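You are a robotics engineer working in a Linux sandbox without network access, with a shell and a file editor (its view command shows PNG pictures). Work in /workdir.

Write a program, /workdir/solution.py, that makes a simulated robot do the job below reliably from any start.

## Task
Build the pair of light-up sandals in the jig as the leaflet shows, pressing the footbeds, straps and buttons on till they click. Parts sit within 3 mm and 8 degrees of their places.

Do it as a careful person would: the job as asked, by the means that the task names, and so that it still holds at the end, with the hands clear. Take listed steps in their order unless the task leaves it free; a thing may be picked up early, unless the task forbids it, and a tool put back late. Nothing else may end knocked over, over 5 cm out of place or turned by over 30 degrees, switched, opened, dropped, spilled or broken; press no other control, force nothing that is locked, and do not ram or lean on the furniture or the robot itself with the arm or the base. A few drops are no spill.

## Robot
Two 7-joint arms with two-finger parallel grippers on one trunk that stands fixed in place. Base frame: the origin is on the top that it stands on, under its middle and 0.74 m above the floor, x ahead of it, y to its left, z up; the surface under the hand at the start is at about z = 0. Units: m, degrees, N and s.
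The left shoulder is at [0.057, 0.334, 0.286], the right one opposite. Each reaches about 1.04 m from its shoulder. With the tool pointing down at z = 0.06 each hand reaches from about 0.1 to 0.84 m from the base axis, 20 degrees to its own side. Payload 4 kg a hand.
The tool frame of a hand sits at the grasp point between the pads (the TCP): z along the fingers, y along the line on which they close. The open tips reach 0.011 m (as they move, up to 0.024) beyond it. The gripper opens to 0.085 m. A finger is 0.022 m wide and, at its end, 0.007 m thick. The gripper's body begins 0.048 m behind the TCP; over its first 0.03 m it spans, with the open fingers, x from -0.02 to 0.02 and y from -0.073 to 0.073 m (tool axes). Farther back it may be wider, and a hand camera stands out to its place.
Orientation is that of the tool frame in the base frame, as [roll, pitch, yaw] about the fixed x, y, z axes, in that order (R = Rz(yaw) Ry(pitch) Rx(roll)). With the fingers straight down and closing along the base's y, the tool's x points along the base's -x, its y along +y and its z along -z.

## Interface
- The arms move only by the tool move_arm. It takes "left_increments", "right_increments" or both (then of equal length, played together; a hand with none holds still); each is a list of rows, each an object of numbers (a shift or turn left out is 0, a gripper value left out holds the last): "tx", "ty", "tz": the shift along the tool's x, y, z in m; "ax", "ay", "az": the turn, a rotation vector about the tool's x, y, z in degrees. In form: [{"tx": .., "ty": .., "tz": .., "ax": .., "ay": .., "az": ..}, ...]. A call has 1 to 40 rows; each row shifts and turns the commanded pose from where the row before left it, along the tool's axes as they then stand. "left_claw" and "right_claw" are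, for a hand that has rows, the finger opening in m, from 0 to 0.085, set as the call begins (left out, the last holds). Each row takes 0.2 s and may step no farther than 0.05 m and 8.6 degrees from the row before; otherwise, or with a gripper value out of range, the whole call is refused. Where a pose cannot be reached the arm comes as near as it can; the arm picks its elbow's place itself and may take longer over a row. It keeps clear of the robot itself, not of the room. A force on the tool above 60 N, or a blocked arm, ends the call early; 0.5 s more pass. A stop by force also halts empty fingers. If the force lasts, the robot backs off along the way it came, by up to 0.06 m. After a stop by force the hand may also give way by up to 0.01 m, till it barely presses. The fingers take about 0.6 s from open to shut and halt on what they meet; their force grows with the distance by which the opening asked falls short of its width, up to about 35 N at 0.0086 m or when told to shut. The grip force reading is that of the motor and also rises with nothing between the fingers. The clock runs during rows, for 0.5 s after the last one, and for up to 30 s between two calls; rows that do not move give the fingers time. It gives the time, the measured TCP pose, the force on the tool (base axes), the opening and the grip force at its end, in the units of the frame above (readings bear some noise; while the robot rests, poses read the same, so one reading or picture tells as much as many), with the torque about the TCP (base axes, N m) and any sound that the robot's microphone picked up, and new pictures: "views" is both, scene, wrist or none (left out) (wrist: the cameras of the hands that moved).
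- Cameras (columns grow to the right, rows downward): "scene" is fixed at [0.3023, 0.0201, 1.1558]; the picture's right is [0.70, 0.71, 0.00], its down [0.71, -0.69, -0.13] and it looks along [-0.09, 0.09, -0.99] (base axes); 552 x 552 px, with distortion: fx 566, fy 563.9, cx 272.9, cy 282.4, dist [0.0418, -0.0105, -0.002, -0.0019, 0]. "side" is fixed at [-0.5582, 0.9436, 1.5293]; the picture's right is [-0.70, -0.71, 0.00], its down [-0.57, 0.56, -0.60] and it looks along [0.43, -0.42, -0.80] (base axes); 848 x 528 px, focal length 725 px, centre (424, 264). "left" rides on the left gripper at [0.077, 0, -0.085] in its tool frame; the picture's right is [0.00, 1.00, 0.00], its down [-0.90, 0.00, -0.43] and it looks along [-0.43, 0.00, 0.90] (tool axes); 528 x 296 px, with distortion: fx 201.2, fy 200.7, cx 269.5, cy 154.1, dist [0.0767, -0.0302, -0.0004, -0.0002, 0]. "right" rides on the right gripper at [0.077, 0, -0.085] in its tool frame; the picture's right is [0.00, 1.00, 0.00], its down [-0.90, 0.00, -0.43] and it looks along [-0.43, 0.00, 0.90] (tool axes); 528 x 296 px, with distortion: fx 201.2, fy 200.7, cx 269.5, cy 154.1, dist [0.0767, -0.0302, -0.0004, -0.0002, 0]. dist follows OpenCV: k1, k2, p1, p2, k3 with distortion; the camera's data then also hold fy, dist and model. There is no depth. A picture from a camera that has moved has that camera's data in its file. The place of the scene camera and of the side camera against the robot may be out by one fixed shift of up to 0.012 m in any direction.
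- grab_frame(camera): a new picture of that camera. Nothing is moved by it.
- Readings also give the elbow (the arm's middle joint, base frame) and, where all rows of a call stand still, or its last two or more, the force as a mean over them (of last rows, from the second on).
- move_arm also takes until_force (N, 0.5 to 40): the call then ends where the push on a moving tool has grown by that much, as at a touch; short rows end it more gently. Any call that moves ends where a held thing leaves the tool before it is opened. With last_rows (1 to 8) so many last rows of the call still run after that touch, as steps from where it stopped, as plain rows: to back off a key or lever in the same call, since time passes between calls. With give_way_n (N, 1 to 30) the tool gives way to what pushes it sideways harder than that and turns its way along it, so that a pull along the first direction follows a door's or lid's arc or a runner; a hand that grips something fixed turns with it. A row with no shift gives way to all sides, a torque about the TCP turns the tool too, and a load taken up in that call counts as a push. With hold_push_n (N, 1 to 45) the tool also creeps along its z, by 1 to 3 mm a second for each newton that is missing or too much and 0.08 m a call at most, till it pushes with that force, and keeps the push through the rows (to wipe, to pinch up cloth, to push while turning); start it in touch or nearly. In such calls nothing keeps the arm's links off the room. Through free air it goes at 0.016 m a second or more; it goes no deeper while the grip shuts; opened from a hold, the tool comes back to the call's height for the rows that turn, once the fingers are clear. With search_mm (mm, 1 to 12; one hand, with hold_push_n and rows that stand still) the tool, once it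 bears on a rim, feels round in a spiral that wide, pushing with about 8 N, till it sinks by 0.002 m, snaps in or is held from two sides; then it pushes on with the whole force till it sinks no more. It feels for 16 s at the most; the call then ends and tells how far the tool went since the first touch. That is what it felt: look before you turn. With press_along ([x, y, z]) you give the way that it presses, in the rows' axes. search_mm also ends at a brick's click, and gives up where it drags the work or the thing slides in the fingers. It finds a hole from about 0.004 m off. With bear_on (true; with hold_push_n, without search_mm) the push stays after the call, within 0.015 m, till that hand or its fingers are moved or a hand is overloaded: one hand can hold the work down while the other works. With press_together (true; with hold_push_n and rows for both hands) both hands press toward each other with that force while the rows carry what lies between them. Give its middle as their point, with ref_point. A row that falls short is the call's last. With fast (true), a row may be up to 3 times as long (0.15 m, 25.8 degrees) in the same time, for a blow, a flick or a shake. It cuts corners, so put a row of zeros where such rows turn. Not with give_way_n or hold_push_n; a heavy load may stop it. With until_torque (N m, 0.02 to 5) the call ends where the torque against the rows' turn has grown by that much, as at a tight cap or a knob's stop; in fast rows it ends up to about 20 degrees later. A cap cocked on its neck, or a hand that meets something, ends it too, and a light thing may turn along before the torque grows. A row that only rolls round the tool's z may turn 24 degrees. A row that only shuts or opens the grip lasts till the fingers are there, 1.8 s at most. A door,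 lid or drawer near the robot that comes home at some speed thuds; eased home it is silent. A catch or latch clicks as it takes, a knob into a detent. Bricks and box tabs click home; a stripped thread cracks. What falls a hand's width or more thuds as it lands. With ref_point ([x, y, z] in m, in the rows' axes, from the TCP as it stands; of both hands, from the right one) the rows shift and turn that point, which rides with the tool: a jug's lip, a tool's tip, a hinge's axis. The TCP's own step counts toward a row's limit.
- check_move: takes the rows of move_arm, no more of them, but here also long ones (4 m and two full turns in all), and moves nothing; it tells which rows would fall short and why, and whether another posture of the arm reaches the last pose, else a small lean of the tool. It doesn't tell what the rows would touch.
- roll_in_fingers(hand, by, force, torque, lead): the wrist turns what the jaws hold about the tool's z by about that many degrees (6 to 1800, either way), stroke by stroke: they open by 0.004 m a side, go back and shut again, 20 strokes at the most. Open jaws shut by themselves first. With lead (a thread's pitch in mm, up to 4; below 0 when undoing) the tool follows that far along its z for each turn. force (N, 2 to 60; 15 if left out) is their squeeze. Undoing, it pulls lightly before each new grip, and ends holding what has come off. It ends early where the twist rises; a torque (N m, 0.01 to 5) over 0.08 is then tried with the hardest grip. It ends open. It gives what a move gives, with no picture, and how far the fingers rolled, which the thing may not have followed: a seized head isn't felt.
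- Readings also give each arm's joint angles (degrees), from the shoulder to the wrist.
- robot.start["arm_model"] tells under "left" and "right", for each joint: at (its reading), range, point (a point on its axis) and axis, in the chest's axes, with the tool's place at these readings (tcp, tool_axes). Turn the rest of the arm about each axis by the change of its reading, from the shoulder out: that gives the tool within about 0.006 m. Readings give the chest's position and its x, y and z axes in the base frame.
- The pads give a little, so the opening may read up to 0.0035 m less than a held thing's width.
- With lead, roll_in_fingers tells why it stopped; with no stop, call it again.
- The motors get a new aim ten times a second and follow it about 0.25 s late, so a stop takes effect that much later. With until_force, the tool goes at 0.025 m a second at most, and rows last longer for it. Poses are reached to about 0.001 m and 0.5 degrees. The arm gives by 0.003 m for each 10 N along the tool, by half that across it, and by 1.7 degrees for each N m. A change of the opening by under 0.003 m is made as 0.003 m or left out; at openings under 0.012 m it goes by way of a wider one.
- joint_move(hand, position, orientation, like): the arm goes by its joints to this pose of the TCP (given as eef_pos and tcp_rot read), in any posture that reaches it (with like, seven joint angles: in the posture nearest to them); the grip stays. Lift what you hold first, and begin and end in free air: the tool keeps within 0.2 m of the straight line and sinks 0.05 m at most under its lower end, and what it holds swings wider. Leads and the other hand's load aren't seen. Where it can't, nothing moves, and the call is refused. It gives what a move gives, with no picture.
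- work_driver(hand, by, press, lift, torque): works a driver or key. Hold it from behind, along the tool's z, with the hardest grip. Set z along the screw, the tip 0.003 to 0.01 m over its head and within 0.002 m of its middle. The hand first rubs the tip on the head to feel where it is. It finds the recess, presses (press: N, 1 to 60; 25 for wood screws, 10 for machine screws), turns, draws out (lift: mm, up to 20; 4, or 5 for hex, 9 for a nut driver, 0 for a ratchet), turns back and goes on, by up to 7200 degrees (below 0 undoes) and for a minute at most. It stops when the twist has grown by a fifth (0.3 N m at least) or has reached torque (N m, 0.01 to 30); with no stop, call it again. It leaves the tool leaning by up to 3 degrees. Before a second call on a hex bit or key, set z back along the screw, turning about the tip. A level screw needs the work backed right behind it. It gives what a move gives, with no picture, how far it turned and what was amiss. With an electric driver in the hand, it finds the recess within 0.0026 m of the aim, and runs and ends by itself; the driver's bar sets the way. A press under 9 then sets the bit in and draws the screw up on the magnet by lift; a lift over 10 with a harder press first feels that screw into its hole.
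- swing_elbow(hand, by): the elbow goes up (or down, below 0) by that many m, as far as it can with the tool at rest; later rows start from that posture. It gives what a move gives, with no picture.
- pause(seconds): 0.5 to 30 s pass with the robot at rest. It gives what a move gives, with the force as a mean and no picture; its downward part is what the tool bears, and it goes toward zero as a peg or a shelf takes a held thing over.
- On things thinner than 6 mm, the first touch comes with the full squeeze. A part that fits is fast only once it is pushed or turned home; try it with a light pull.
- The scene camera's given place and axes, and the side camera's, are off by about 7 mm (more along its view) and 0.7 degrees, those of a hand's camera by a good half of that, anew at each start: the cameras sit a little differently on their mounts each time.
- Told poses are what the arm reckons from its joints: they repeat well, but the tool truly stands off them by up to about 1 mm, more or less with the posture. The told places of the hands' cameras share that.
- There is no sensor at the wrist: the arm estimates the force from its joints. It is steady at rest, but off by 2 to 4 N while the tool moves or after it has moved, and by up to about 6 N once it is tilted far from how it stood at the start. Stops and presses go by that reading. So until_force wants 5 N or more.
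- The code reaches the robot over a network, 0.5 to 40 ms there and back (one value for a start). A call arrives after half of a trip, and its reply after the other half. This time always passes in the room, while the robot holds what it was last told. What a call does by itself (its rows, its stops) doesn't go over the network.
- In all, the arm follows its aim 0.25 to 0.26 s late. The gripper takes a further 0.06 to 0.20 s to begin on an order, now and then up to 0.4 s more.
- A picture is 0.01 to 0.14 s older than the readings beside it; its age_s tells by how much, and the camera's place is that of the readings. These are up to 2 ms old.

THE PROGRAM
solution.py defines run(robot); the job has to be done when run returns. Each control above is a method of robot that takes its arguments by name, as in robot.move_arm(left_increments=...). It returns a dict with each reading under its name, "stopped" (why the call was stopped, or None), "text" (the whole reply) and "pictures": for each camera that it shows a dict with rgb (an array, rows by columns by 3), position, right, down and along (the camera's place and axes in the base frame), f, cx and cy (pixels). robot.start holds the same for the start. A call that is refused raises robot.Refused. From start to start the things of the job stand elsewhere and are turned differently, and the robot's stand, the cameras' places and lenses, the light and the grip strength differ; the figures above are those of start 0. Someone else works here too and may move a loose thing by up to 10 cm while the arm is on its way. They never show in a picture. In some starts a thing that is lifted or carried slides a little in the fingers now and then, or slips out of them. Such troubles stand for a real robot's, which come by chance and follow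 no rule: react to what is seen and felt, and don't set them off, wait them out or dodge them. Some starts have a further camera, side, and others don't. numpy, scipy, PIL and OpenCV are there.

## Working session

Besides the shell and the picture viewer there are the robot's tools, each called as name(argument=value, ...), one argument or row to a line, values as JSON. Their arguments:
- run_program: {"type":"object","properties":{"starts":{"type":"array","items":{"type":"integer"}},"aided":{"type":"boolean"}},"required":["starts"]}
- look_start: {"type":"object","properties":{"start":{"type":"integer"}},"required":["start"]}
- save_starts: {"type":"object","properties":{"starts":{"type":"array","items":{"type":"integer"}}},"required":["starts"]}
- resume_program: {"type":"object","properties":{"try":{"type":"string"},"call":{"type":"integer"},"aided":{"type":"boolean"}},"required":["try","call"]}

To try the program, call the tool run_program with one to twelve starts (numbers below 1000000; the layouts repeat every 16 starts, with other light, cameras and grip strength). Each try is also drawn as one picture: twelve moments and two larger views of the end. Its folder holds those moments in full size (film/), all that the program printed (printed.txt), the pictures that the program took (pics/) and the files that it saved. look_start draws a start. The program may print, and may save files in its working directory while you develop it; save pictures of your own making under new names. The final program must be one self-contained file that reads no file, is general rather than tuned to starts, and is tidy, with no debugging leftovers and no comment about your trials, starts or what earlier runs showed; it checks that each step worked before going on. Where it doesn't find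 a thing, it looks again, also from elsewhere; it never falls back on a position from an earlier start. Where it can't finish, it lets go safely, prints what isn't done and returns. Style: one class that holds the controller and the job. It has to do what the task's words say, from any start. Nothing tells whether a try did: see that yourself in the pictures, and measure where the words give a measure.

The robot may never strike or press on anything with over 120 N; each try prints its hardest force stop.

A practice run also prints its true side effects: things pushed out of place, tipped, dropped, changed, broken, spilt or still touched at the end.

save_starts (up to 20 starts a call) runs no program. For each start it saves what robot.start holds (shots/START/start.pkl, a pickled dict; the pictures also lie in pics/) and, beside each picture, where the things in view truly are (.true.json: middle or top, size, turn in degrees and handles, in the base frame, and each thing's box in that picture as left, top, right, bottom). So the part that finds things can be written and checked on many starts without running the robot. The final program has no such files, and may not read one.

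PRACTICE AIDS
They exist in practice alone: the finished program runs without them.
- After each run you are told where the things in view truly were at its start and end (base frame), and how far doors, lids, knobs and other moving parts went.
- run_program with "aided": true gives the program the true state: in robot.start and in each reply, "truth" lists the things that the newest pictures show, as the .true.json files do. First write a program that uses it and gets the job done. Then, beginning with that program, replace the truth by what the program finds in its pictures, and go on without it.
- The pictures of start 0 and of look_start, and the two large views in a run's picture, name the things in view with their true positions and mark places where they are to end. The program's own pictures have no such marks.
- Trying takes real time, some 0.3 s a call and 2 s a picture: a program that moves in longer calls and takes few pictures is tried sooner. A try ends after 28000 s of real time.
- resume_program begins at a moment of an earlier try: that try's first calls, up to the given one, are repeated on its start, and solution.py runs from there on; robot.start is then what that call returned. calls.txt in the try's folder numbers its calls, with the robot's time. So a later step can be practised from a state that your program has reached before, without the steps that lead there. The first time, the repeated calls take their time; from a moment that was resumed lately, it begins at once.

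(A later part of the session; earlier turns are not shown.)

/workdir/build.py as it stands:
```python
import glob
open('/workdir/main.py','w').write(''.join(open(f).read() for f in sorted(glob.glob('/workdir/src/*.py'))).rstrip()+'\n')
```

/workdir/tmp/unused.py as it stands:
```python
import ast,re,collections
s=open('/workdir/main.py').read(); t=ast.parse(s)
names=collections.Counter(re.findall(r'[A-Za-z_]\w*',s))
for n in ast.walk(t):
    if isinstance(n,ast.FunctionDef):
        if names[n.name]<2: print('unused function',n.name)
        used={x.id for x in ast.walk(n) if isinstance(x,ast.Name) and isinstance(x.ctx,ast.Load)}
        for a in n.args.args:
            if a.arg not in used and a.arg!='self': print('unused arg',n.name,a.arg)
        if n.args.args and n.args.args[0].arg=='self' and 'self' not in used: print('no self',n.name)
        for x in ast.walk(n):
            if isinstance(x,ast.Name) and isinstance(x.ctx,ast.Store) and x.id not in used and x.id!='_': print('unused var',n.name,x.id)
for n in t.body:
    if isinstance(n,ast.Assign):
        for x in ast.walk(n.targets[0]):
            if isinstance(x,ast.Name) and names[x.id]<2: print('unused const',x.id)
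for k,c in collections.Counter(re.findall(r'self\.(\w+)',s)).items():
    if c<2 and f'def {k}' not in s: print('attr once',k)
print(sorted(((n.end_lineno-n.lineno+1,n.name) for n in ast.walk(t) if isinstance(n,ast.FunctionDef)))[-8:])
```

```bash
cd /workdir; sed -n 1,440p src/1_head.py
```

```text
"""Builds the pair of light-up sandals in the jig, in the order of the leaflet.

Poses are 4x4 matrices in metres; the parts' models are written in millimetres. The jig's and the
parts' frames have x to the wearer's right, y toward the toes and z up from their underside.
"""
import itertools
import math

import cv2
import numpy as np
from scipy.interpolate import CubicSpline
from scipy.spatial import ConvexHull, cKDTree
from scipy.spatial.transform import Rotation

SIDES = ("left", "right")
X, Y, Z = np.eye(3)
STEPS = ("{} outsole", "light module", "arch shank", "ball cushion", "{} footbed", "toe strap", "instep strap",
         "heel strap", "round button", "flower button")
OPEN = 0.085
STIFFNESS = 2500.0  # N/m along the tool
PAD_STIFFNESS = 25000.0
TRAVEL_FLOOR = 0.105  # above everything on the bench and in the jig
LIFT = 0.11
MARGIN = 0.003  # between each open finger and the part
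LEAST_STROKE = 0.0032  # of the fingers
SQUEEZE = 0.011  # by which the opening asked for falls short of the part
LEANS = (-38, 56)  # how far the hand can lean with its finger tips at the bench
CAMERA = np.array([[0.0, -0.9028, -0.43, 0.0768], [1.0, 0.0, 0.0, 0.0], [0.0, -0.43, 0.9028, -0.0845], [0, 0, 0, 1]])

# Hue and half its range in degrees, least saturation.
PAINTS = {"red": (2, 9, 0.5), "orange": (17, 14, 0.55), "yellow": (46, 11, 0.5), "green": (124, 22, 0.35),
          "teal": (181, 16, 0.45), "blue": (232, 26, 0.3), "pink": (339, 14, 0.3), "brown": (31, 9, 0.4)}
LABELS = ["none", "dark", "light", "hidden", *PAINTS]
HIDDEN = LABELS.index("hidden")
TINTS = np.float32([0 * Z, Z, 0 * Z, 0 * Z] + [(math.cos(math.radians(hue)), math.sin(math.radians(hue)), 0)
                                               for hue, _, _ in PAINTS.values()])
# The range of hues and the least saturation by which parts are first noticed, and the score that they must reach.
FAMILIES = {"brown": (23, 40, 0.33, 0.55), "warm": (205, 27, 0.18, 0.38), "yellow": (38, 70, 0.35, 0.4),
            "green": (95, 155, 0.2, 0.3), "teal": (165, 200, 0.35, 0.5), "dark": (0, 0, 0, 0.62)}

SOLE = np.array([
    (3.0, -87.7), (15.2, -83.9), (25.2, -75.1), (30.5, -63.1), (31.3, -50.3), (31.0, -38.1), (30.6, -26.1),
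    (31.8, -12.6), (32.3, 0.2), (33.9, 12.1), (38.3, 25.8), (38.9, 39.0), (39.0, 51.2), (35.9, 63.3), (28.2, 73.7),
    (18.0, 81.0), (6.3, 85.6), (-6.0, 87.6), (-18.5, 87.4), (-29.9, 81.8), (-36.7, 70.2), (-39.1, 56.7), (-39.2, 44.2),
    (-39.0, 30.7), (-36.9, 20.0), (-32.9, 7.3), (-32.4, -8.0), (-29.8, -20.1), (-27.7, -30.7), (-30.8, -41.9),
    (-31.4, -54.1), (-29.7, -66.9), (-21.7, -79.1), (-9.8, -86.3), (3.0, -87.7)])
NEST_X = {"left": -53.36, "right": 53.36}
NEST_FLOOR, JIG_TOP, JIG_HALF = 10.6, 15.0, (110.0, 105.0)
SOLE_TOP, BED_FLOOR = 17.9, 14.0
LEAFLET_TILT = 60
# The cardboard boxes at the bench's far edge, in the jig's frame: middle, turn and size.
BOXES = (((-433, 383, 0), 4, (148, 108, 128)), ((422, 371, 0), -6, (208, 138, 208)))


# ---------------------------------------------------------------- geometry

def turn(axis, degrees):
    return Rotation.from_rotvec(np.multiply.outer(np.radians(degrees), axis)).as_matrix()


def frame(place=(0, 0, 0), rot=None, yaw=0.0):
    pose = np.eye(4)
    pose[:3, :3], pose[:3, 3] = turn(Z, yaw) if rot is None else rot, place
    return pose


def nudge(delta):
    return frame(delta[:3], Rotation.from_rotvec(delta[3:]).as_matrix())


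def twist(pose):
    return np.r_[pose[:3, 3], Rotation.from_matrix(pose[:3, :3]).as_rotvec()]


def inv(pose):
    return np.linalg.inv(pose)


def raised(pose, by):
    return frame(by * Z) @ pose


def backed(tool, height):
    """The tool's pose at this height on its way in or out: along its own axis near the work, upright beyond that."""
    back = min(height / -tool[2, 2], 0.06)
    return raised(tool @ frame(-back * Z), height + back * tool[2, 2])


def carry(pose, points):
    return points @ pose[:3, :3].T + pose[:3, 3]


def twins(kind, pose):
    """All the poses in which a part of this kind lies as it does in the given one."""
    return [pose @ frame(yaw=yaw) for yaw in range(0, 360, kind["period"])]


def heading(pose):
    return math.degrees(math.atan2(pose[1, 0], pose[0, 0]))


def down(yaw, lean=0.0):
    """Tool pointing down with its camera looking along yaw; leaning forward lifts the camera."""
    return turn(Z, yaw) @ np.diag([-1.0, 1.0, -1.0]) @ turn(Y, lean)


def wrap(degrees, period=360.0):
    return (degrees + period / 2) % period - period / 2


def length(v):
    return np.sqrt(np.einsum("...i,...i", v, v))


def unit(v):
    return v / np.maximum(length(v), 1e-12)[..., None]


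def segment_distance(points, a, b):
    t = np.clip(((points - a) * np.subtract(b, a)).sum(-1) / (np.subtract(b, a) ** 2).sum(-1), 0, 1)
    return length(points - a - t[..., None] * np.subtract(b, a))


def box_distance(points, size):
    """Distance from a box around the origin; it is negative within."""
    beyond = abs(points) - np.divide(size, 2)
    return length(beyond.clip(0)) + beyond.max(-1).clip(max=0)


def best_of(results):
    return max(results, key=lambda result: result[0])


def middle_of(image):
    moments = cv2.moments(image)
    return np.array([moments["m10"], moments["m01"]]) / moments["m00"]


def tip_reach(opening):
    """How far the finger tips stand beyond the TCP at this opening."""
    return np.sqrt(0.0575 ** 2 - (opening / 2 - 0.0055) ** 2) - 0.0333


def tip_height(tool, width):
    """Height of the lowest point of the round finger tips as they straddle something of this width."""
    corners = itertools.product((-0.0063, 0.0063), np.multiply((-1, 1), width / 2 + MARGIN + 0.008), [tip_reach(width)])
    return carry(tool, np.array(list(corners)) - 0.0047 * Z)[:, 2].min() - 0.0047


def middle(kind, pose):
    return carry(pose, kind["middle"])


def is_small(kind):
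    return np.ptp(kind["model"]["dots"]) < 0.045


def on_bench(pose):
    return pose[2, 2] > 0.9999 and abs(pose[2, 3]) < 0.001


def landing(kind, grip, width, share=1.0):
    """The best way to put down a part in this grip, within a share of the leans: its cost, pose and fall.

    A small part rights itself from a fair tilt, though a fall may topple it. A tall one topples at a slight tilt, and
    an arch that is stood on one foot rolls right over."""
    wanted = math.degrees(math.atan2(grip[0, 2], -grip[2, 2]))
    roll = math.degrees(math.asin(grip[1, 2].clip(-0.57, 0.57)))
    options, spares = [], (0, 14, 28) if is_small(kind) else (0,)
    for spare in spares:
        lean = np.clip(wanted - np.clip(wanted, -spare, spare), *np.multiply(LEANS, share))
        rest = frame(rot=down(0) @ turn(X, -roll) @ turn(Y, lean)) @ grip
        rest = frame([*-middle(kind, rest)[:2], -carry(rest, kind["corners"])[:, 2].min()]) @ rest
        tilt, fall = abs(wanted - lean), max(-tip_height(rest @ inv(grip), width), 0)
        risk = 4 * (kind["middle"][2] > 0.02 and tilt > 7) + 7 * ("rolls" in kind and abs(rest[2, 0]) > 0.57)
        options.append((tilt / 12 - min(tilt, spares[-1]) / 18 + fall / 0.003 + risk, rest, fall))
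    return min(options, key=lambda option: option[0])


def rolled(kind, pose, degrees=180):
    """The part's pose after a turn about its long axis; by default it is overturned."""
    return pose @ frame(kind["middle"], turn(Y, degrees)) @ frame(-kind["middle"])


def depth_in(kind, points):
    """How deep these points, given in the part's frame, lie within its convex hull."""
    return -(points @ kind["facets"][:, :3].T + kind["facets"][:, 3]).max(1)


def toppled(kind, pose):
    """The nearest pose to this one in which the part would rest on level ground."""
    normals, centre = kind["facets"][:, :3], middle(kind, pose)
    feet = kind["middle"] - normals * (kind["facets"] @ [*kind["middle"], 1])[:, None]
    normals = normals[depth_in(kind, feet) > -1e-5] @ pose[:3, :3].T
    rot = Rotation.align_vectors([-Z], [normals[normals[:, 2].argmin()]])[0].as_matrix()
    return frame(centre, rot) @ frame(-centre) @ pose


# ---------------------------------------------------------------- models

def circle(radius, count=24):
    angle = np.arange(count) * 2 * np.pi / count
    return np.c_[np.cos(angle), np.sin(angle)] * np.reshape(radius, (-1, 1))


def oblong(width, depth, corner=0.0):
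    """Counter-clockwise outline of a rectangle with round corners."""
    angle = np.radians(np.add.outer([0, 90, 180, 270], [0, 30, 60, 90] if corner else [45]).ravel())
    signs = np.repeat([[1, 1], [-1, 1], [-1, -1], [1, -1]], len(angle) // 4, axis=0)
    return signs * (np.array([width, depth]) / 2 - corner) + corner * np.c_[np.cos(angle), np.sin(angle)]


def grown(outline, by):
    sides = unit(np.roll(outline, -1, 0) - outline)
    along = unit(sides + np.roll(sides, 1, 0))
    return outline + by * np.c_[along[:, 1], -along[:, 0]] / (along * sides).sum(1, keepdims=True)


def level(outline, z):
    return np.c_[outline, np.full(len(outline), z)]


def skin(rings, labels):
    """Faces between successive counter-clockwise rings; labels is broadcast over (ring, corner)."""
    rings = np.array(rings)
    turned = np.roll(rings, -1, axis=1)
    quads = np.stack([rings[:-1], turned[:-1], turned[1:], rings[1:]], 2)
    codes = np.vectorize(LABELS.index)(np.broadcast_to(labels, quads.shape[:2]))
    return quads.reshape(-1, 4, 3), codes.ravel()


def prism(outline, low, high, label, bevel=0.0, spine=None):
    """Upright prism; its ends are fanned out from the spine, by default from the middle."""
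    spine = np.tile(outline.mean(0), (len(outline), 1)) if spine is None else spine
    rings = [level(spine, low), level(outline, low), level(outline, high - bevel)]
    rings += [level(grown(outline, -bevel), high)] if bevel else []
    return skin(rings + [level(spine, high)], label)


def shape(solids, rims=()):
    """A model: solids with labelled faces, and rims that have the darker side on their left."""
    quads, labels = (np.concatenate(column) for column in zip(*solids))
    keys = [tuple(corner) for corner in np.round(quads.reshape(-1, 3) * 1000).astype(int)]
    ends = [keys[i - i % 4 + (i + 1) % 4] for i in range(len(keys))]
    owner = {pair: i // 4 for i, pair in enumerate(zip(keys, ends))}
    adjoining = np.array([owner.get(pair, i // 4) for i, pair in enumerate(zip(ends, keys))]).reshape(-1, 4)
    lines = np.concatenate([np.stack([rim, np.roll(rim, -1, 0)], 1) for rim in rims] + [np.zeros((0, 2, 3))])
    edges = np.concatenate([np.stack([quads, np.roll(quads, -1, 1)], 2).reshape(-1, 2, 3), lines])
    dots = (edges[:, :1] + np.linspace(0, 1, 12)[:, None] * np.diff(edges, axis=1)).reshape(-1, 3)
    dots = dots[np.unique(np.round(dots / 2.5), axis=0, return_index=True)[1]]
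    return dict(quads=quads / 1000, labels=labels, adjoining=adjoining, rims=lines / 1000, dots=dots / 1000)


def squashed(model, grip, share):
    """The model as it looks in this grip when the fingers have squeezed it to a share of its width."""
    squeeze = inv(grip) @ np.diag([1, share, 1, 1]) @ grip
    return dict(model, **{key: carry(squeeze, model[key]) for key in ("quads", "rims", "dots")})


def sole_outline(side, by=0.0):
    points = CubicSpline(np.arange(len(SOLE)), SOLE, bc_type="periodic")(np.arange(0, len(SOLE) - 1, 0.5))
    points = grown(points, by)
    return points if side == "right" else points[::-1] * [-1, 1]


def sole_spine(outline):
    return np.c_[np.zeros(len(outline)), outline[:, 1].clip(-55, 50)]


def jig_shape():
    solids = []
    for side, x in NEST_X.items():
        rim = sole_outline(side, 0.64)
        rings = [level(grown(rim, 8), JIG_TOP), level(rim, JIG_TOP), level(rim, NEST_FLOOR),
                 level(sole_spine(rim), NEST_FLOOR)]
        solids.append(skin(np.array(rings) + [x, 0, 0], [["dark"], ["dark"], ["light"]]))
    plate = np.stack(np.meshgrid(np.linspace(-1, 1, 60), np.linspace(-1, 1, 60)), -1).reshape(-1, 2)
    plate = level(plate[abs(plate).max(1) > 0.9] * JIG_HALF, JIG_TOP)
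    lugs = [level(oblong(16, 24, 6) + [x, -85], 10) for x in (-118, 118)]
    return dict(shape(solids), dots=np.vstack([plate, *lugs]) / 1000,
                plate=shape([prism(oblong(*np.multiply(JIG_HALF, 2), 6), 0, JIG_TOP, "dark")]))


def pockets():
    """Outlines of the light's, the shank's and the cushion's pocket."""
    return [oblong(21.4, 28.4, 3) + [0, -56.6], oblong(13.3, 39.4, 3) + [0, -11.1], circle(17.77, 32) + [0, 41.5]]


def outsole_shape(side, filled=0):
    """The outsole's rims, without those of the pockets that are filled."""
    slots = [oblong(13.6, 4.6) + [0, -83.2]]
    for x, y, span in ((34.14, 39.4, 17.6), (27.1, -3.0, 17.6), (26.7, -53.6, 13.6)):
        slots += [oblong(4.6, span) + [sign * x, y] for sign in (-1, 1)]
    rims = [level(pocket, BED_FLOOR) for pocket in pockets()[filled:]] + [level(slot, SOLE_TOP) for slot in slots]
    outline = sole_outline(side)
    return shape([prism(outline, 0, BED_FLOOR - 0.5, "hidden", spine=sole_spine(outline))],
                 rims + [level(outline[::-1], SOLE_TOP)])


def outsole_colours(side):
    """What shows of the outsole's brown layer: its underside and the floors of its pockets."""
    outline = sole_outline(side)
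    return shape([skin([level(sole_spine(outline), 0), level(outline, 0)], "brown"),
                  *(prism(grown(pocket, -2), 9, 10, "brown") for pocket in pockets())])


def footbed_shape(side):
    outline = sole_outline(side, -9.45)
    return shape([prism(outline, 0, 9.65, "teal", 0.8, sole_spine(outline))])


def bow(half_span, foot, knee, crown, power):
    """Points and outward normals of an arch on two straight legs, from its right foot to its left."""
    angle = np.linspace(0, np.pi, 19)
    x, rise = np.sign(np.cos(angle)) * abs(np.cos(angle)) ** power, abs(np.sin(angle)) ** power
    points = np.vstack([[half_span, foot], np.c_[half_span * x, knee + (crown - knee) * rise], [-half_span, foot]])
    along = unit(np.gradient(points, axis=0))
    along[:2], along[-2:] = (0, 1), (0, -1)
    return points, np.c_[along[:, 1], -along[:, 0]]


def band(path, outward, wide, widths, bead, body, trim):
    """A strap along a path, with a piping of radius `bead` on both edges."""
    angle = np.radians([-40, 0, 45, 90, 135, 180, 220])
    rings = []
    for point, out, width in zip(path, outward, widths):
        half = np.c_[bead * np.cos(angle), width / 2 - bead + bead * np.sin(angle)]
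        half[[0, -1], 0] = 1.62, -1.62
        section = np.vstack([half, -half])
        rings.append(point + section[:, :1] * out + section[:, 1:] * wide)
    return skin([np.tile(path[0], (14, 1)), *rings, np.tile(path[-1], (14, 1))], ([trim] * 6 + [body]) * 2)


def arch_shape(half_span, crown, boss, stud, body, trim):
    points, outward = bow(half_span, 10.2, 17.2, crown, 0.85)
    widths = 19.2 + 4.7 * (points[:, 1] - 10.2) / (crown - 10.2)
    return shape([band(np.insert(points, 1, 0, 1), np.insert(outward, 1, 0, 1), Y, widths, 1.9, body, trim),
                  prism(circle(7.5, 16), crown, boss, body), prism(circle(3.05, 16), boss, stud, "light", 1.0),
                  *(prism(oblong(3.2, 15.9) + [x, 0], 0, 10.2, body) for x in (-half_span, half_span))])


def heel_shape():
    points, outward = bow(26.72, -18.8, -10.1, 17.0, 1.0)
    legs = [oblong(3.2, 12.1) + [x, 12.75] for x in (-26.72, 26.72)] + [oblong(12.1, 3.2) + [0, -17]]
    return shape([band(level(-points, 37.6), level(outward, 0), Z, np.full(len(points), 20.2), 1.1, "orange", "blue"),
                  *(prism(leg, 0, 29.5, "orange") for leg in legs)])


def light_shape():
    marks = [circle(6.5), oblong(9, 3.4) + [0, 10.1], oblong(9, 3.4) - [0, 10.1]]
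    return shape([prism(oblong(20, 27, 3.1), 0, 8.55, "green", 0.7), prism(circle(6.5), 8.55, 8.7, "light")],
                 [level(mark[::-1], 8.7) for mark in marks])


def flower_shape():
    angle = np.radians(wrap(np.arange(48) * 7.5, 60))
    petals = circle(6.35 * np.cos(angle) + np.sqrt(4.66 ** 2 - (6.35 * np.sin(angle)) ** 2), 48)
    return shape([prism(petals, 5.3, 9.5, "yellow"), prism(circle(7.5), 0, 5.3, "yellow"),
                  prism(circle(3.5), 9.5, 10, "light")])


def leaflet_print():
    """How dark the leaflet's print is, against its mean, in squares of 5 mm from its lower left corner."""
    sheet = np.zeros((60, 84), np.float32)
    for row, column in itertools.product(range(3), range(4)):
        ink = 1.6 if (row, column) in ((2, 0), (0, 2), (0, 3)) else 1
        cv2.ellipse(sheet, (11 + 21 * column, round(7.6 + 17.6 * row)), (8, 5), 0, 0, 360, ink, -1)
    sheet[2:15, 67:81], sheet[54:58, 2:62] = 1.6, 0.6
    return sheet - sheet.mean()


def finger_shape(opening):
    """The two pads in the tool's frame, with the links behind them."""
    half, tip = 500 * opening + 0.35, 1000 * tip_reach(opening) - 0.9
    solids = []
    for sign in (-1, 1):
        inner, outer = sorted([sign * half, sign * (half + 7.7)])
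        quads, labels = prism(oblong(21.9, 37, 4.7) + [0, tip - 18.5], inner, outer, "dark")
        solids += [(quads[..., [0, 2, 1]] * [1, -1, 1], labels),
                   prism(oblong(28, 40) + [0, sign * (half + 20)], -70, tip - 33, "hidden"),
                   prism(oblong(18, 14) + [0, sign * (half + 12)], -40, tip - 14, "hidden")]
    return shape(solids)


def part_kinds():
    """What the program knows of each kind of part, by name.

    seat: its (y, z) on the outsole. entry, inside: how far above its seat it first meets the sandal, and is surely
    past the rim. period: the turn after which it looks the same. grip: where the finger tips are while they fit it.
    handles: the middles of the faces by which it can be fetched. force: how hard it is pushed home in the grip; inlays
    get no push. top: (y, z) and opening of the finger tips to press on it or, for an inlay, on it and its rim."""
    def kind(model, family, seat, heights, period, grips, force, top, **more):
        grips = [(np.array(grip[:3]) / 1000, grip[3] / 1000, grip[4]) for grip in grips]
        paints = [LABELS[label] for label in set(model["labels"]) if LABELS[label] in PAINTS]
        hull = ConvexHull(model["quads"].reshape(-1, 3))
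        return dict(model=model, colours=model, family=family, paints=paints, period=period, facets=hull.equations,
                    corners=hull.points[hull.vertices], middle=(hull.min_bound + hull.max_bound) / 2,
                    seat=np.array([0, *seat]) / 1000, entry=heights[0] / 1000, inside=heights[1] / 1000, grip=grips[0],
                    handles=grips[1:], force=force, clicks=force > 10, top=np.array(top) / 1000) | more

    def slab(outline, height, paint, bevel):
        return shape([prism(outline, 0, height, paint, bevel)])

    def arch(half_span, crown, boss, stud, body, trim, y):
        grips = [(0, 0, crown - 10.8, 23.8, 0), (0, 0, crown - 2.8, 23.8, 0), (0, 0, 18, 2 * half_span + 3.2, 90),
                 *((x, 0, 9, 3.6, 90) for x in (-half_span, half_span))]
        model = arch_shape(half_span, crown, boss, stud, body, trim)
        return kind(model, "warm", (y, 7.9), (10, 5.5), 180, grips, 26, (0, stud, 0), rolls=True)

    heel_wall = [(*(turn(Z, angle) @ [0, -26, 37] + 10 * Y), 5.5, angle) for angle in range(-60, 61, 30)]
    kinds = {
        "light module": kind(light_shape(), "green", (-56.6, 5), (9, 6), 180,
                             [(0, 4, 4, 20, 90), *((0, y, 4.3, 20, 90) for y in (0, -9, 9)),
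                              *((x, 0, 4.3, 27, 0) for x in (0, -6, 6))], 0, (0, 9, 15)),
        "arch shank": kind(slab(oblong(12, 38, 2.7), 8.6, "dark", 1.4), "dark", (-11.1, 5), (9, 6), 180,
                           [(0, 0, 3.3, 12, 90), (0, 0, 4.3, 38, 0), *((0, y, 4.3, 12, 90) for y in (0, -12, 12))],
                           0, (0, 9, 0), reversible=True),
        "ball cushion": kind(slab(circle(17, 32), 8.6, "pink", 1.3), "warm", (41.5, 5), (9, 6), 30,
                             [(0, 0, 4, 34, 90), (0, 0, 4.3, 34, 90)], 0, (0, 9, 26), reversible=True),
        "toe strap": arch(34.15, 41.9, 44.3, 48.6, "orange", "blue", 39.4),
        "instep strap": arch(27.15, 52.8, 55.4, 59.5, "blue", "orange", -3),
        "heel strap": kind(heel_shape(), "warm", (-66.3, 7.9), (10, 3), 360,
                           [(0, 10, 28, 56.7, 90), (0, 11, 33, 56.7, 90), *heel_wall], 26, (4, 47.7, 45)),
        "round button": kind(slab(circle(7.8), 10.4, "red", 0.6), "warm", (-3, 63.3), (4.1, 1.1), 30,
                             [(0, 0, 3, 15.6, 90), (0, 0, 5.2, 15.6, 90)], 26, (0, 10.4, 0), stud="instep strap"),
        "flower button": kind(flower_shape(), "yellow", (39.4, 52.2), (4.3, 1.3), 60,
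                              [(0, 0, 3, 20.3, 0), (0, 0, 7.4, 20.3, 0), (0, 0, 7.4, 22, 90)],
                              26, (0, 10, 0), stud="toe strap")}
    for side in SIDES:
        kinds[side + " outsole"] = kind(
            outsole_shape(side), "brown", (0, 0), (JIG_TOP - NEST_FLOOR, 1.4), 360,
            [(0, -3, 8, 65.5, 90), (0, -3, 11, 65.5, 90), *((x, -11, 16, 25.5, 90) for x in (-19.5, 19.5))],
            4, (-3, SOLE_TOP, 52), paints=["brown"], colours=outsole_colours(side))
        kinds[side + " footbed"] = kind(
            footbed_shape(side), "teal", (0, BED_FLOOR), (SOLE_TOP - BED_FLOOR, 0.9), 360,
            [(0, -5, 4.8, 47, 90), (0, -5, 4.8, 47, 90), (0, 40, 4.8, 59, 90), (0, -50, 4.8, 44, 90)],
            26, (-5, 9.65, 0))
    return {name: dict(kind, name=name) for name, kind in kinds.items()}
```

```bash
cd /workdir; cat src/2_class.py src/7_place.py src/9_end.py; cat wrap_drop2.py
```

```text
class Cobbler:
    def __init__(self, robot):
        self.robot = robot
        self.troubles = (RuntimeError, ArithmeticError, ValueError, robot.Refused)
        self.reading = robot.start
        self.random = np.random.default_rng(0)
        self.held = None
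        self.straddle = OPEN
        self.clicked = False
        self.active = None
        self.arms = {hand: self.read_arm(hand) for hand in SIDES}
        self.aim = {hand: self.tool(hand) for hand in SIDES}
        self.resting = {hand: self.balls(hand, self.joints(hand)[None], OPEN) for hand in SIDES}
        self.mount = {hand: inv(self.aim[hand]) @ self.told_camera(robot.start["pictures"][hand]) for hand in SIDES}
        self.kinds = part_kinds()
        self.jig_model = jig_shape()
        self.jig = None
        self.leaflet = None
        self.loose = []
        self.sandals = {side: {} for side in SIDES}
        self.cells = np.array([(x, y, 0) for x in np.arange(-0.6, 0.61, 0.03) for y in np.arange(-0.33, 0.46, 0.03)])
        self.unseen = np.where((abs(self.cells[:, 0]) < 0.58) & (abs(self.cells[:, 1]) < 0.26), 1.0, 0.1)
        self.interest = np.ones(len(self.cells))
        self.last_place = None
        self.fallen = False
        self.doubted = 0 * Z  # the way up in which a part has turned out not to lie
        self.shunned = []
        self.hindrance = None
        self.daring = 0.0  # how much the choice of a hold is left to chance

    # ------------------------------------------------------------ fitting a part

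    def see_seat(self, view, side, kind, seat):
        """The seat as this picture shows it, or None; judged by what the part goes onto, or by its neighbour."""
        shift, sandal = seat @ inv(self.seat(side, kind)), self.sandals[side]
        side = side if sandal else self.other(side)
        support = self.sandals[side].get(kind.get("stud", side + " outsole"))
        model, before = (support["kind"]["model"], support["pose"]) if support else (self.jig_model, self.jig)
        if sandal and "stud" not in kind:
            model = outsole_shape(side, min(len(sandal) - 1, 3))
        others = [(part["kind"]["model"], shift @ part["pose"]) for part in self.built() if part is not support]
        pose, quality = self.fit(view, model, shift @ before, (1.5, 1.5, 0.1, 0.03, 0.03, 1), others=others)
        return pose @ inv(before) @ inv(shift) @ seat if quality > 0.3 else None

    def home(self, hand, kind, seat):
        """The pose of the tool at which the held part would sit in this seat."""
        return min((twin @ inv(self.held["grip"]) for twin in twins(kind, seat)),
                   key=lambda tool: length(twist(inv(self.aim[hand]) @ tool)[3:]))

    def align(self, side, hand, kind):
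        """Hold the part just above its seat, looking at both from afar and from near; gives the seat as it was seen.

        From afar the part may hide its seat, and near its pocket an inlay's edges can't be told from the pocket's."""
        view, seat = self.look(hand), self.seat(side, kind)
        self.see_load(view, 0.0018)
        seen = self.see_seat(view, side, kind, seat)
        seat = seat if seen is None else seen
        home = self.home(hand, kind, seat)
        self.move(hand, raised(home, kind["entry"] + 0.03))
        if self.move(hand, raised(home, kind["entry"] + 0.008), step=0.005, rest=3, until_force=7):
            raise RuntimeError("something is in the way")
        view = self.look(hand)
        if kind["force"]:
            self.see_load(view, 0.0018)
        seat = self.see_seat(view, side, kind, seat)
        if seat is None:
            raise RuntimeError("its seat isn't where it should be")
        return seat

    def enter(self, hand, kind, home):
        """Lower the part at one spot after the other over its seat; tells whether it has gone past the rim."""
        for x, y in [(0, 0), *circle(0.0009, 6)[[0, 3, 1, 4, 2, 5]], *circle(0.0018, 12)]:
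            spot = home @ frame([x, y, 0])
            self.move(hand, raised(spot, kind["entry"] + 0.0034))
            if self.sink(hand, raised(spot, kind["inside"])):
                return True
            self.move(hand, raised(self.aim[hand], 0.004))
        return False

    def push(self, hand, force):
        """Push straight down till a click is heard or both the lag and the reading tell this force; then ease off."""
        idle = self.reading[hand + "_contact_force"][2] - self.lag(hand) * STIFFNESS
        for _ in range(round(force / STIFFNESS / 0.001) + 2):
            if self.clicked or min(self.lag(hand) * STIFFNESS, self.reading[hand + "_contact_force"][2] - idle) > force:
                break
            self.move(hand, raised(self.aim[hand], -0.002))
        self.move(hand, raised(self.aim[hand], max(self.lag(hand) - 0.0005, 0)), step=0.004)

    def press_from_above(self, hand, kind, seat, force):
        """Press on the part with the finger tips; gives how far it then stands above its seat."""
        y, top, opening = kind["top"]
        tool = frame(carry(seat, np.array([0, y, top + tip_reach(opening)])), self.aim[hand][:3, :3])
        self.move(hand, raised(tool, 0.035), claw=opening, rest=3)
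        self.move(hand, raised(tool, -0.001), step=0.004, until_force=7)
        self.push(hand, force)
        height = (self.tool(hand) - tool)[2, 3]
        self.rise(hand)
        return height

    def confirm(self, side, hand, kind, seat):
        """Count the part as fitted if it clicks or lies flush and, if it is an outsole, is seen in its nest."""
        if not kind["clicks"]:
            fitted = self.press_from_above(hand, kind, seat, 7) < 0.001
        else:
            if not self.clicked:
                self.press_from_above(hand, kind, seat, 38)
            fitted, self.clicked = self.clicked, False
        if fitted and not self.sandals[side]:
            fitted = self.is_seen(self.look(hand), dict(kind=kind, pose=seat), [], 0.5)
        if fitted:
            self.sandals[side][kind["name"]] = dict(kind=kind, pose=self.seat(side, kind))
        return fitted

    def place(self, side):
        """Bring the held part into its seat and push it home."""
        hand, kind = self.held["hand"], self.held["kind"]
        if not self.reach([hand], *self.ways_in(side, kind, self.held["grip"])):
            raise RuntimeError("the hand can't get to its seat")
        seat, self.clicked = self.align(side, hand, kind), False
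        if not self.enter(hand, kind, self.home(hand, kind, seat)):
            self.held["trusted"], self.doubted = False, Z
            raise RuntimeError("it doesn't go into its seat")
        if kind["force"]:
            self.held = None
            self.push(hand, kind["force"])
        else:
            self.straddle = self.held["width"] + LEAST_STROKE
        self.let_go(hand)
        if not self.confirm(side, hand, kind, seat):
            self.lose(seat[:3, 3], fallen=True)
            raise RuntimeError("it doesn't sit in its seat")

    def check_seats(self, kind):
        """If a part that clicks was lost over an empty seat and rests there, take it into stock."""
        for side, name in self.todo():
            seat = raised(self.seat(side, kind), 0.002)
            if self.fallen and name == kind["name"] and length((seat[:3, 3] - self.last_place)[:2]) < 0.05:
                view = self.vantage(SIDES, middle(kind, seat), 0.15 + 0.5 * np.ptp(kind["corners"]), 0, 15)
                if view is None:
                    continue
                pose, quality = self.fit(view, kind["model"], seat, (1, 1, 1, 0.5, 0.5, 3),
                                         others=self.bodies(self.built()))
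                if quality > 0.5:
                    self.loose.append(dict(kind=kind, pose=pose, worth=2.0))
                    self.fallen = False

    def settle(self, part):
        """If the part has fallen into an empty seat, press it home; tells whether it sits there now."""
        kind, pose = part["kind"], part["pose"]
        reach, swing, upright = (0.003, 6, 0.97) if kind["force"] else (0.008, 25, 0.8)
        for side, name in self.todo():
            seat = self.seat(side, kind)
            miss = middle(kind, pose) - middle(kind, seat)
            turned = abs(wrap(heading(pose) - heading(seat), kind["period"])) * (kind["period"] > 30)
            if (name == kind["name"] and length(miss[:2]) < reach and abs(miss[2]) < kind["entry"] + 0.004
                    and turned < swing and pose[2, 2] > upright):
                grip = inv(frame((kind["top"][1] + tip_reach(0)) * Z, down(90)))
                reached, self.clicked = self.reach(SIDES, *self.ways_in(side, kind, grip)), False
                if reached and self.confirm(side, reached[0], kind, seat):
                    self.forget(part)
                    return True
        return False

    # ------------------------------------------------------------ the job

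    def install(self, side, kind):
        """Bring a part of this kind to its seat, beginning again from wherever it lies after a mishap."""
        self.last_place, self.shunned = carry(self.jig, X * (-0.4 if side == "left" else 0.4)), []
        hideouts = [self.other(side), side] if "stud" in kind else []
        for attempt in range(36):
            self.daring = np.clip(attempt / 2 - 2, 0, 4)
            if self.todo()[0] != (side, kind["name"]):
                break
            try:
                self.get_clear()
                if self.held:
                    self.set_aside(side if self.held["kind"] is kind else None)
                hindrance, self.hindrance = self.hindrance, None
                if hindrance:
                    self.pick(None, hindrance)
                    continue
                if kind["clicks"]:
                    self.check_seats(kind)
                part = self.find(kind)
                if part is None and hideouts:
                    self.tip_out(hideouts.pop())
                elif part is None:
                    break
                elif not self.settle(part) and self.pick(side, part):
                    self.place(side)
                if kind["name"] in self.sandals[side]:
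                    return
            except self.troubles as trouble:
                self.note(f"{kind['name']} for the {side} sandal: {trouble}")
        raise RuntimeError(f"the {kind['name']} for the {side} sandal couldn't be fitted")

    def todo(self):
        return [(side, step.format(side)) for step in STEPS for side in SIDES
                if step.format(side) not in self.sandals[side]]

    def prepare(self):
        """Find the jig and the leaflet, learn how both hands' cameras sit, and find the parts."""
        views = [self.as_view(name, picture) for name, picture in self.robot.start["pictures"].items()]
        self.find_jig(views)
        views = self.find_leaflet([view for view in views if view["name"] in SIDES])
        self.park("right")
        close_ups = self.calibrate("left") + self.calibrate("right")
        self.find_leaflet([dict(view, camera=view["tool"] @ self.mount[view["name"]]) for view in views])
        for view in close_ups:
            self.take_stock(view)
        self.survey()

    def finish(self):
        """Put down what is still in the hand, if need be right where it is, and take the hands clear."""
        for attempt in range(4):
            try:
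                self.get_clear()
                if self.held and attempt < 2:
                    self.set_aside(None)
                elif self.held:
                    self.move(self.active, raised(self.aim[self.active], -0.3), step=0.008, until_force=6)
                    self.let_go(self.active)
                return self.active and self.park(self.active)
            except self.troubles as trouble:
                self.note(trouble)

    def build(self):
        try:
            self.prepare()
            while self.todo():
                side, name = self.todo()[0]
                self.install(side, self.kinds[name])
        except self.troubles as trouble:
            self.note(trouble)
        self.finish()
        left = [f"{name} of the {side} sandal" for side, name in self.todo()]
        self.note("not done: " + ", ".join(left) if left else "both sandals are built")


def run(robot):
    Cobbler(robot).build()
import sys; sys.path.insert(0,'/workdir')
from main import *
import dev,harness
def run(robot):
    dev.go(harness.dropper(dev.traced(Cobbler),chance=1.0,only='strap|shank')(dev.Recorder(robot)))
```

```bash
cd /workdir; python3 build.py; awk 'length>120' src/*.py; python3 tmp/unused.py; python3 -m py_compile main.py && cp main.py main_042.py && cp main.py solution.py; grep -n "open(\|pickle\|imwrite\|truth\|import dev\|print(" solution.py; grep -c "^class " solution.py
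```

```text
unused function run
unused function __init__
[(28, '__init__'), (30, 'install'), (30, 'tip_out'), (35, 'fetching_holds'), (35, 'match'), (36, 'outline'), (40, 'route'), (54, 'part_kinds')]
362:def leaflet_print():
664:        print(f"[{self.reading['time']:.0f} s]", *words)
1034:        sheet, shades, results = leaflet_print(), [], []
1
```

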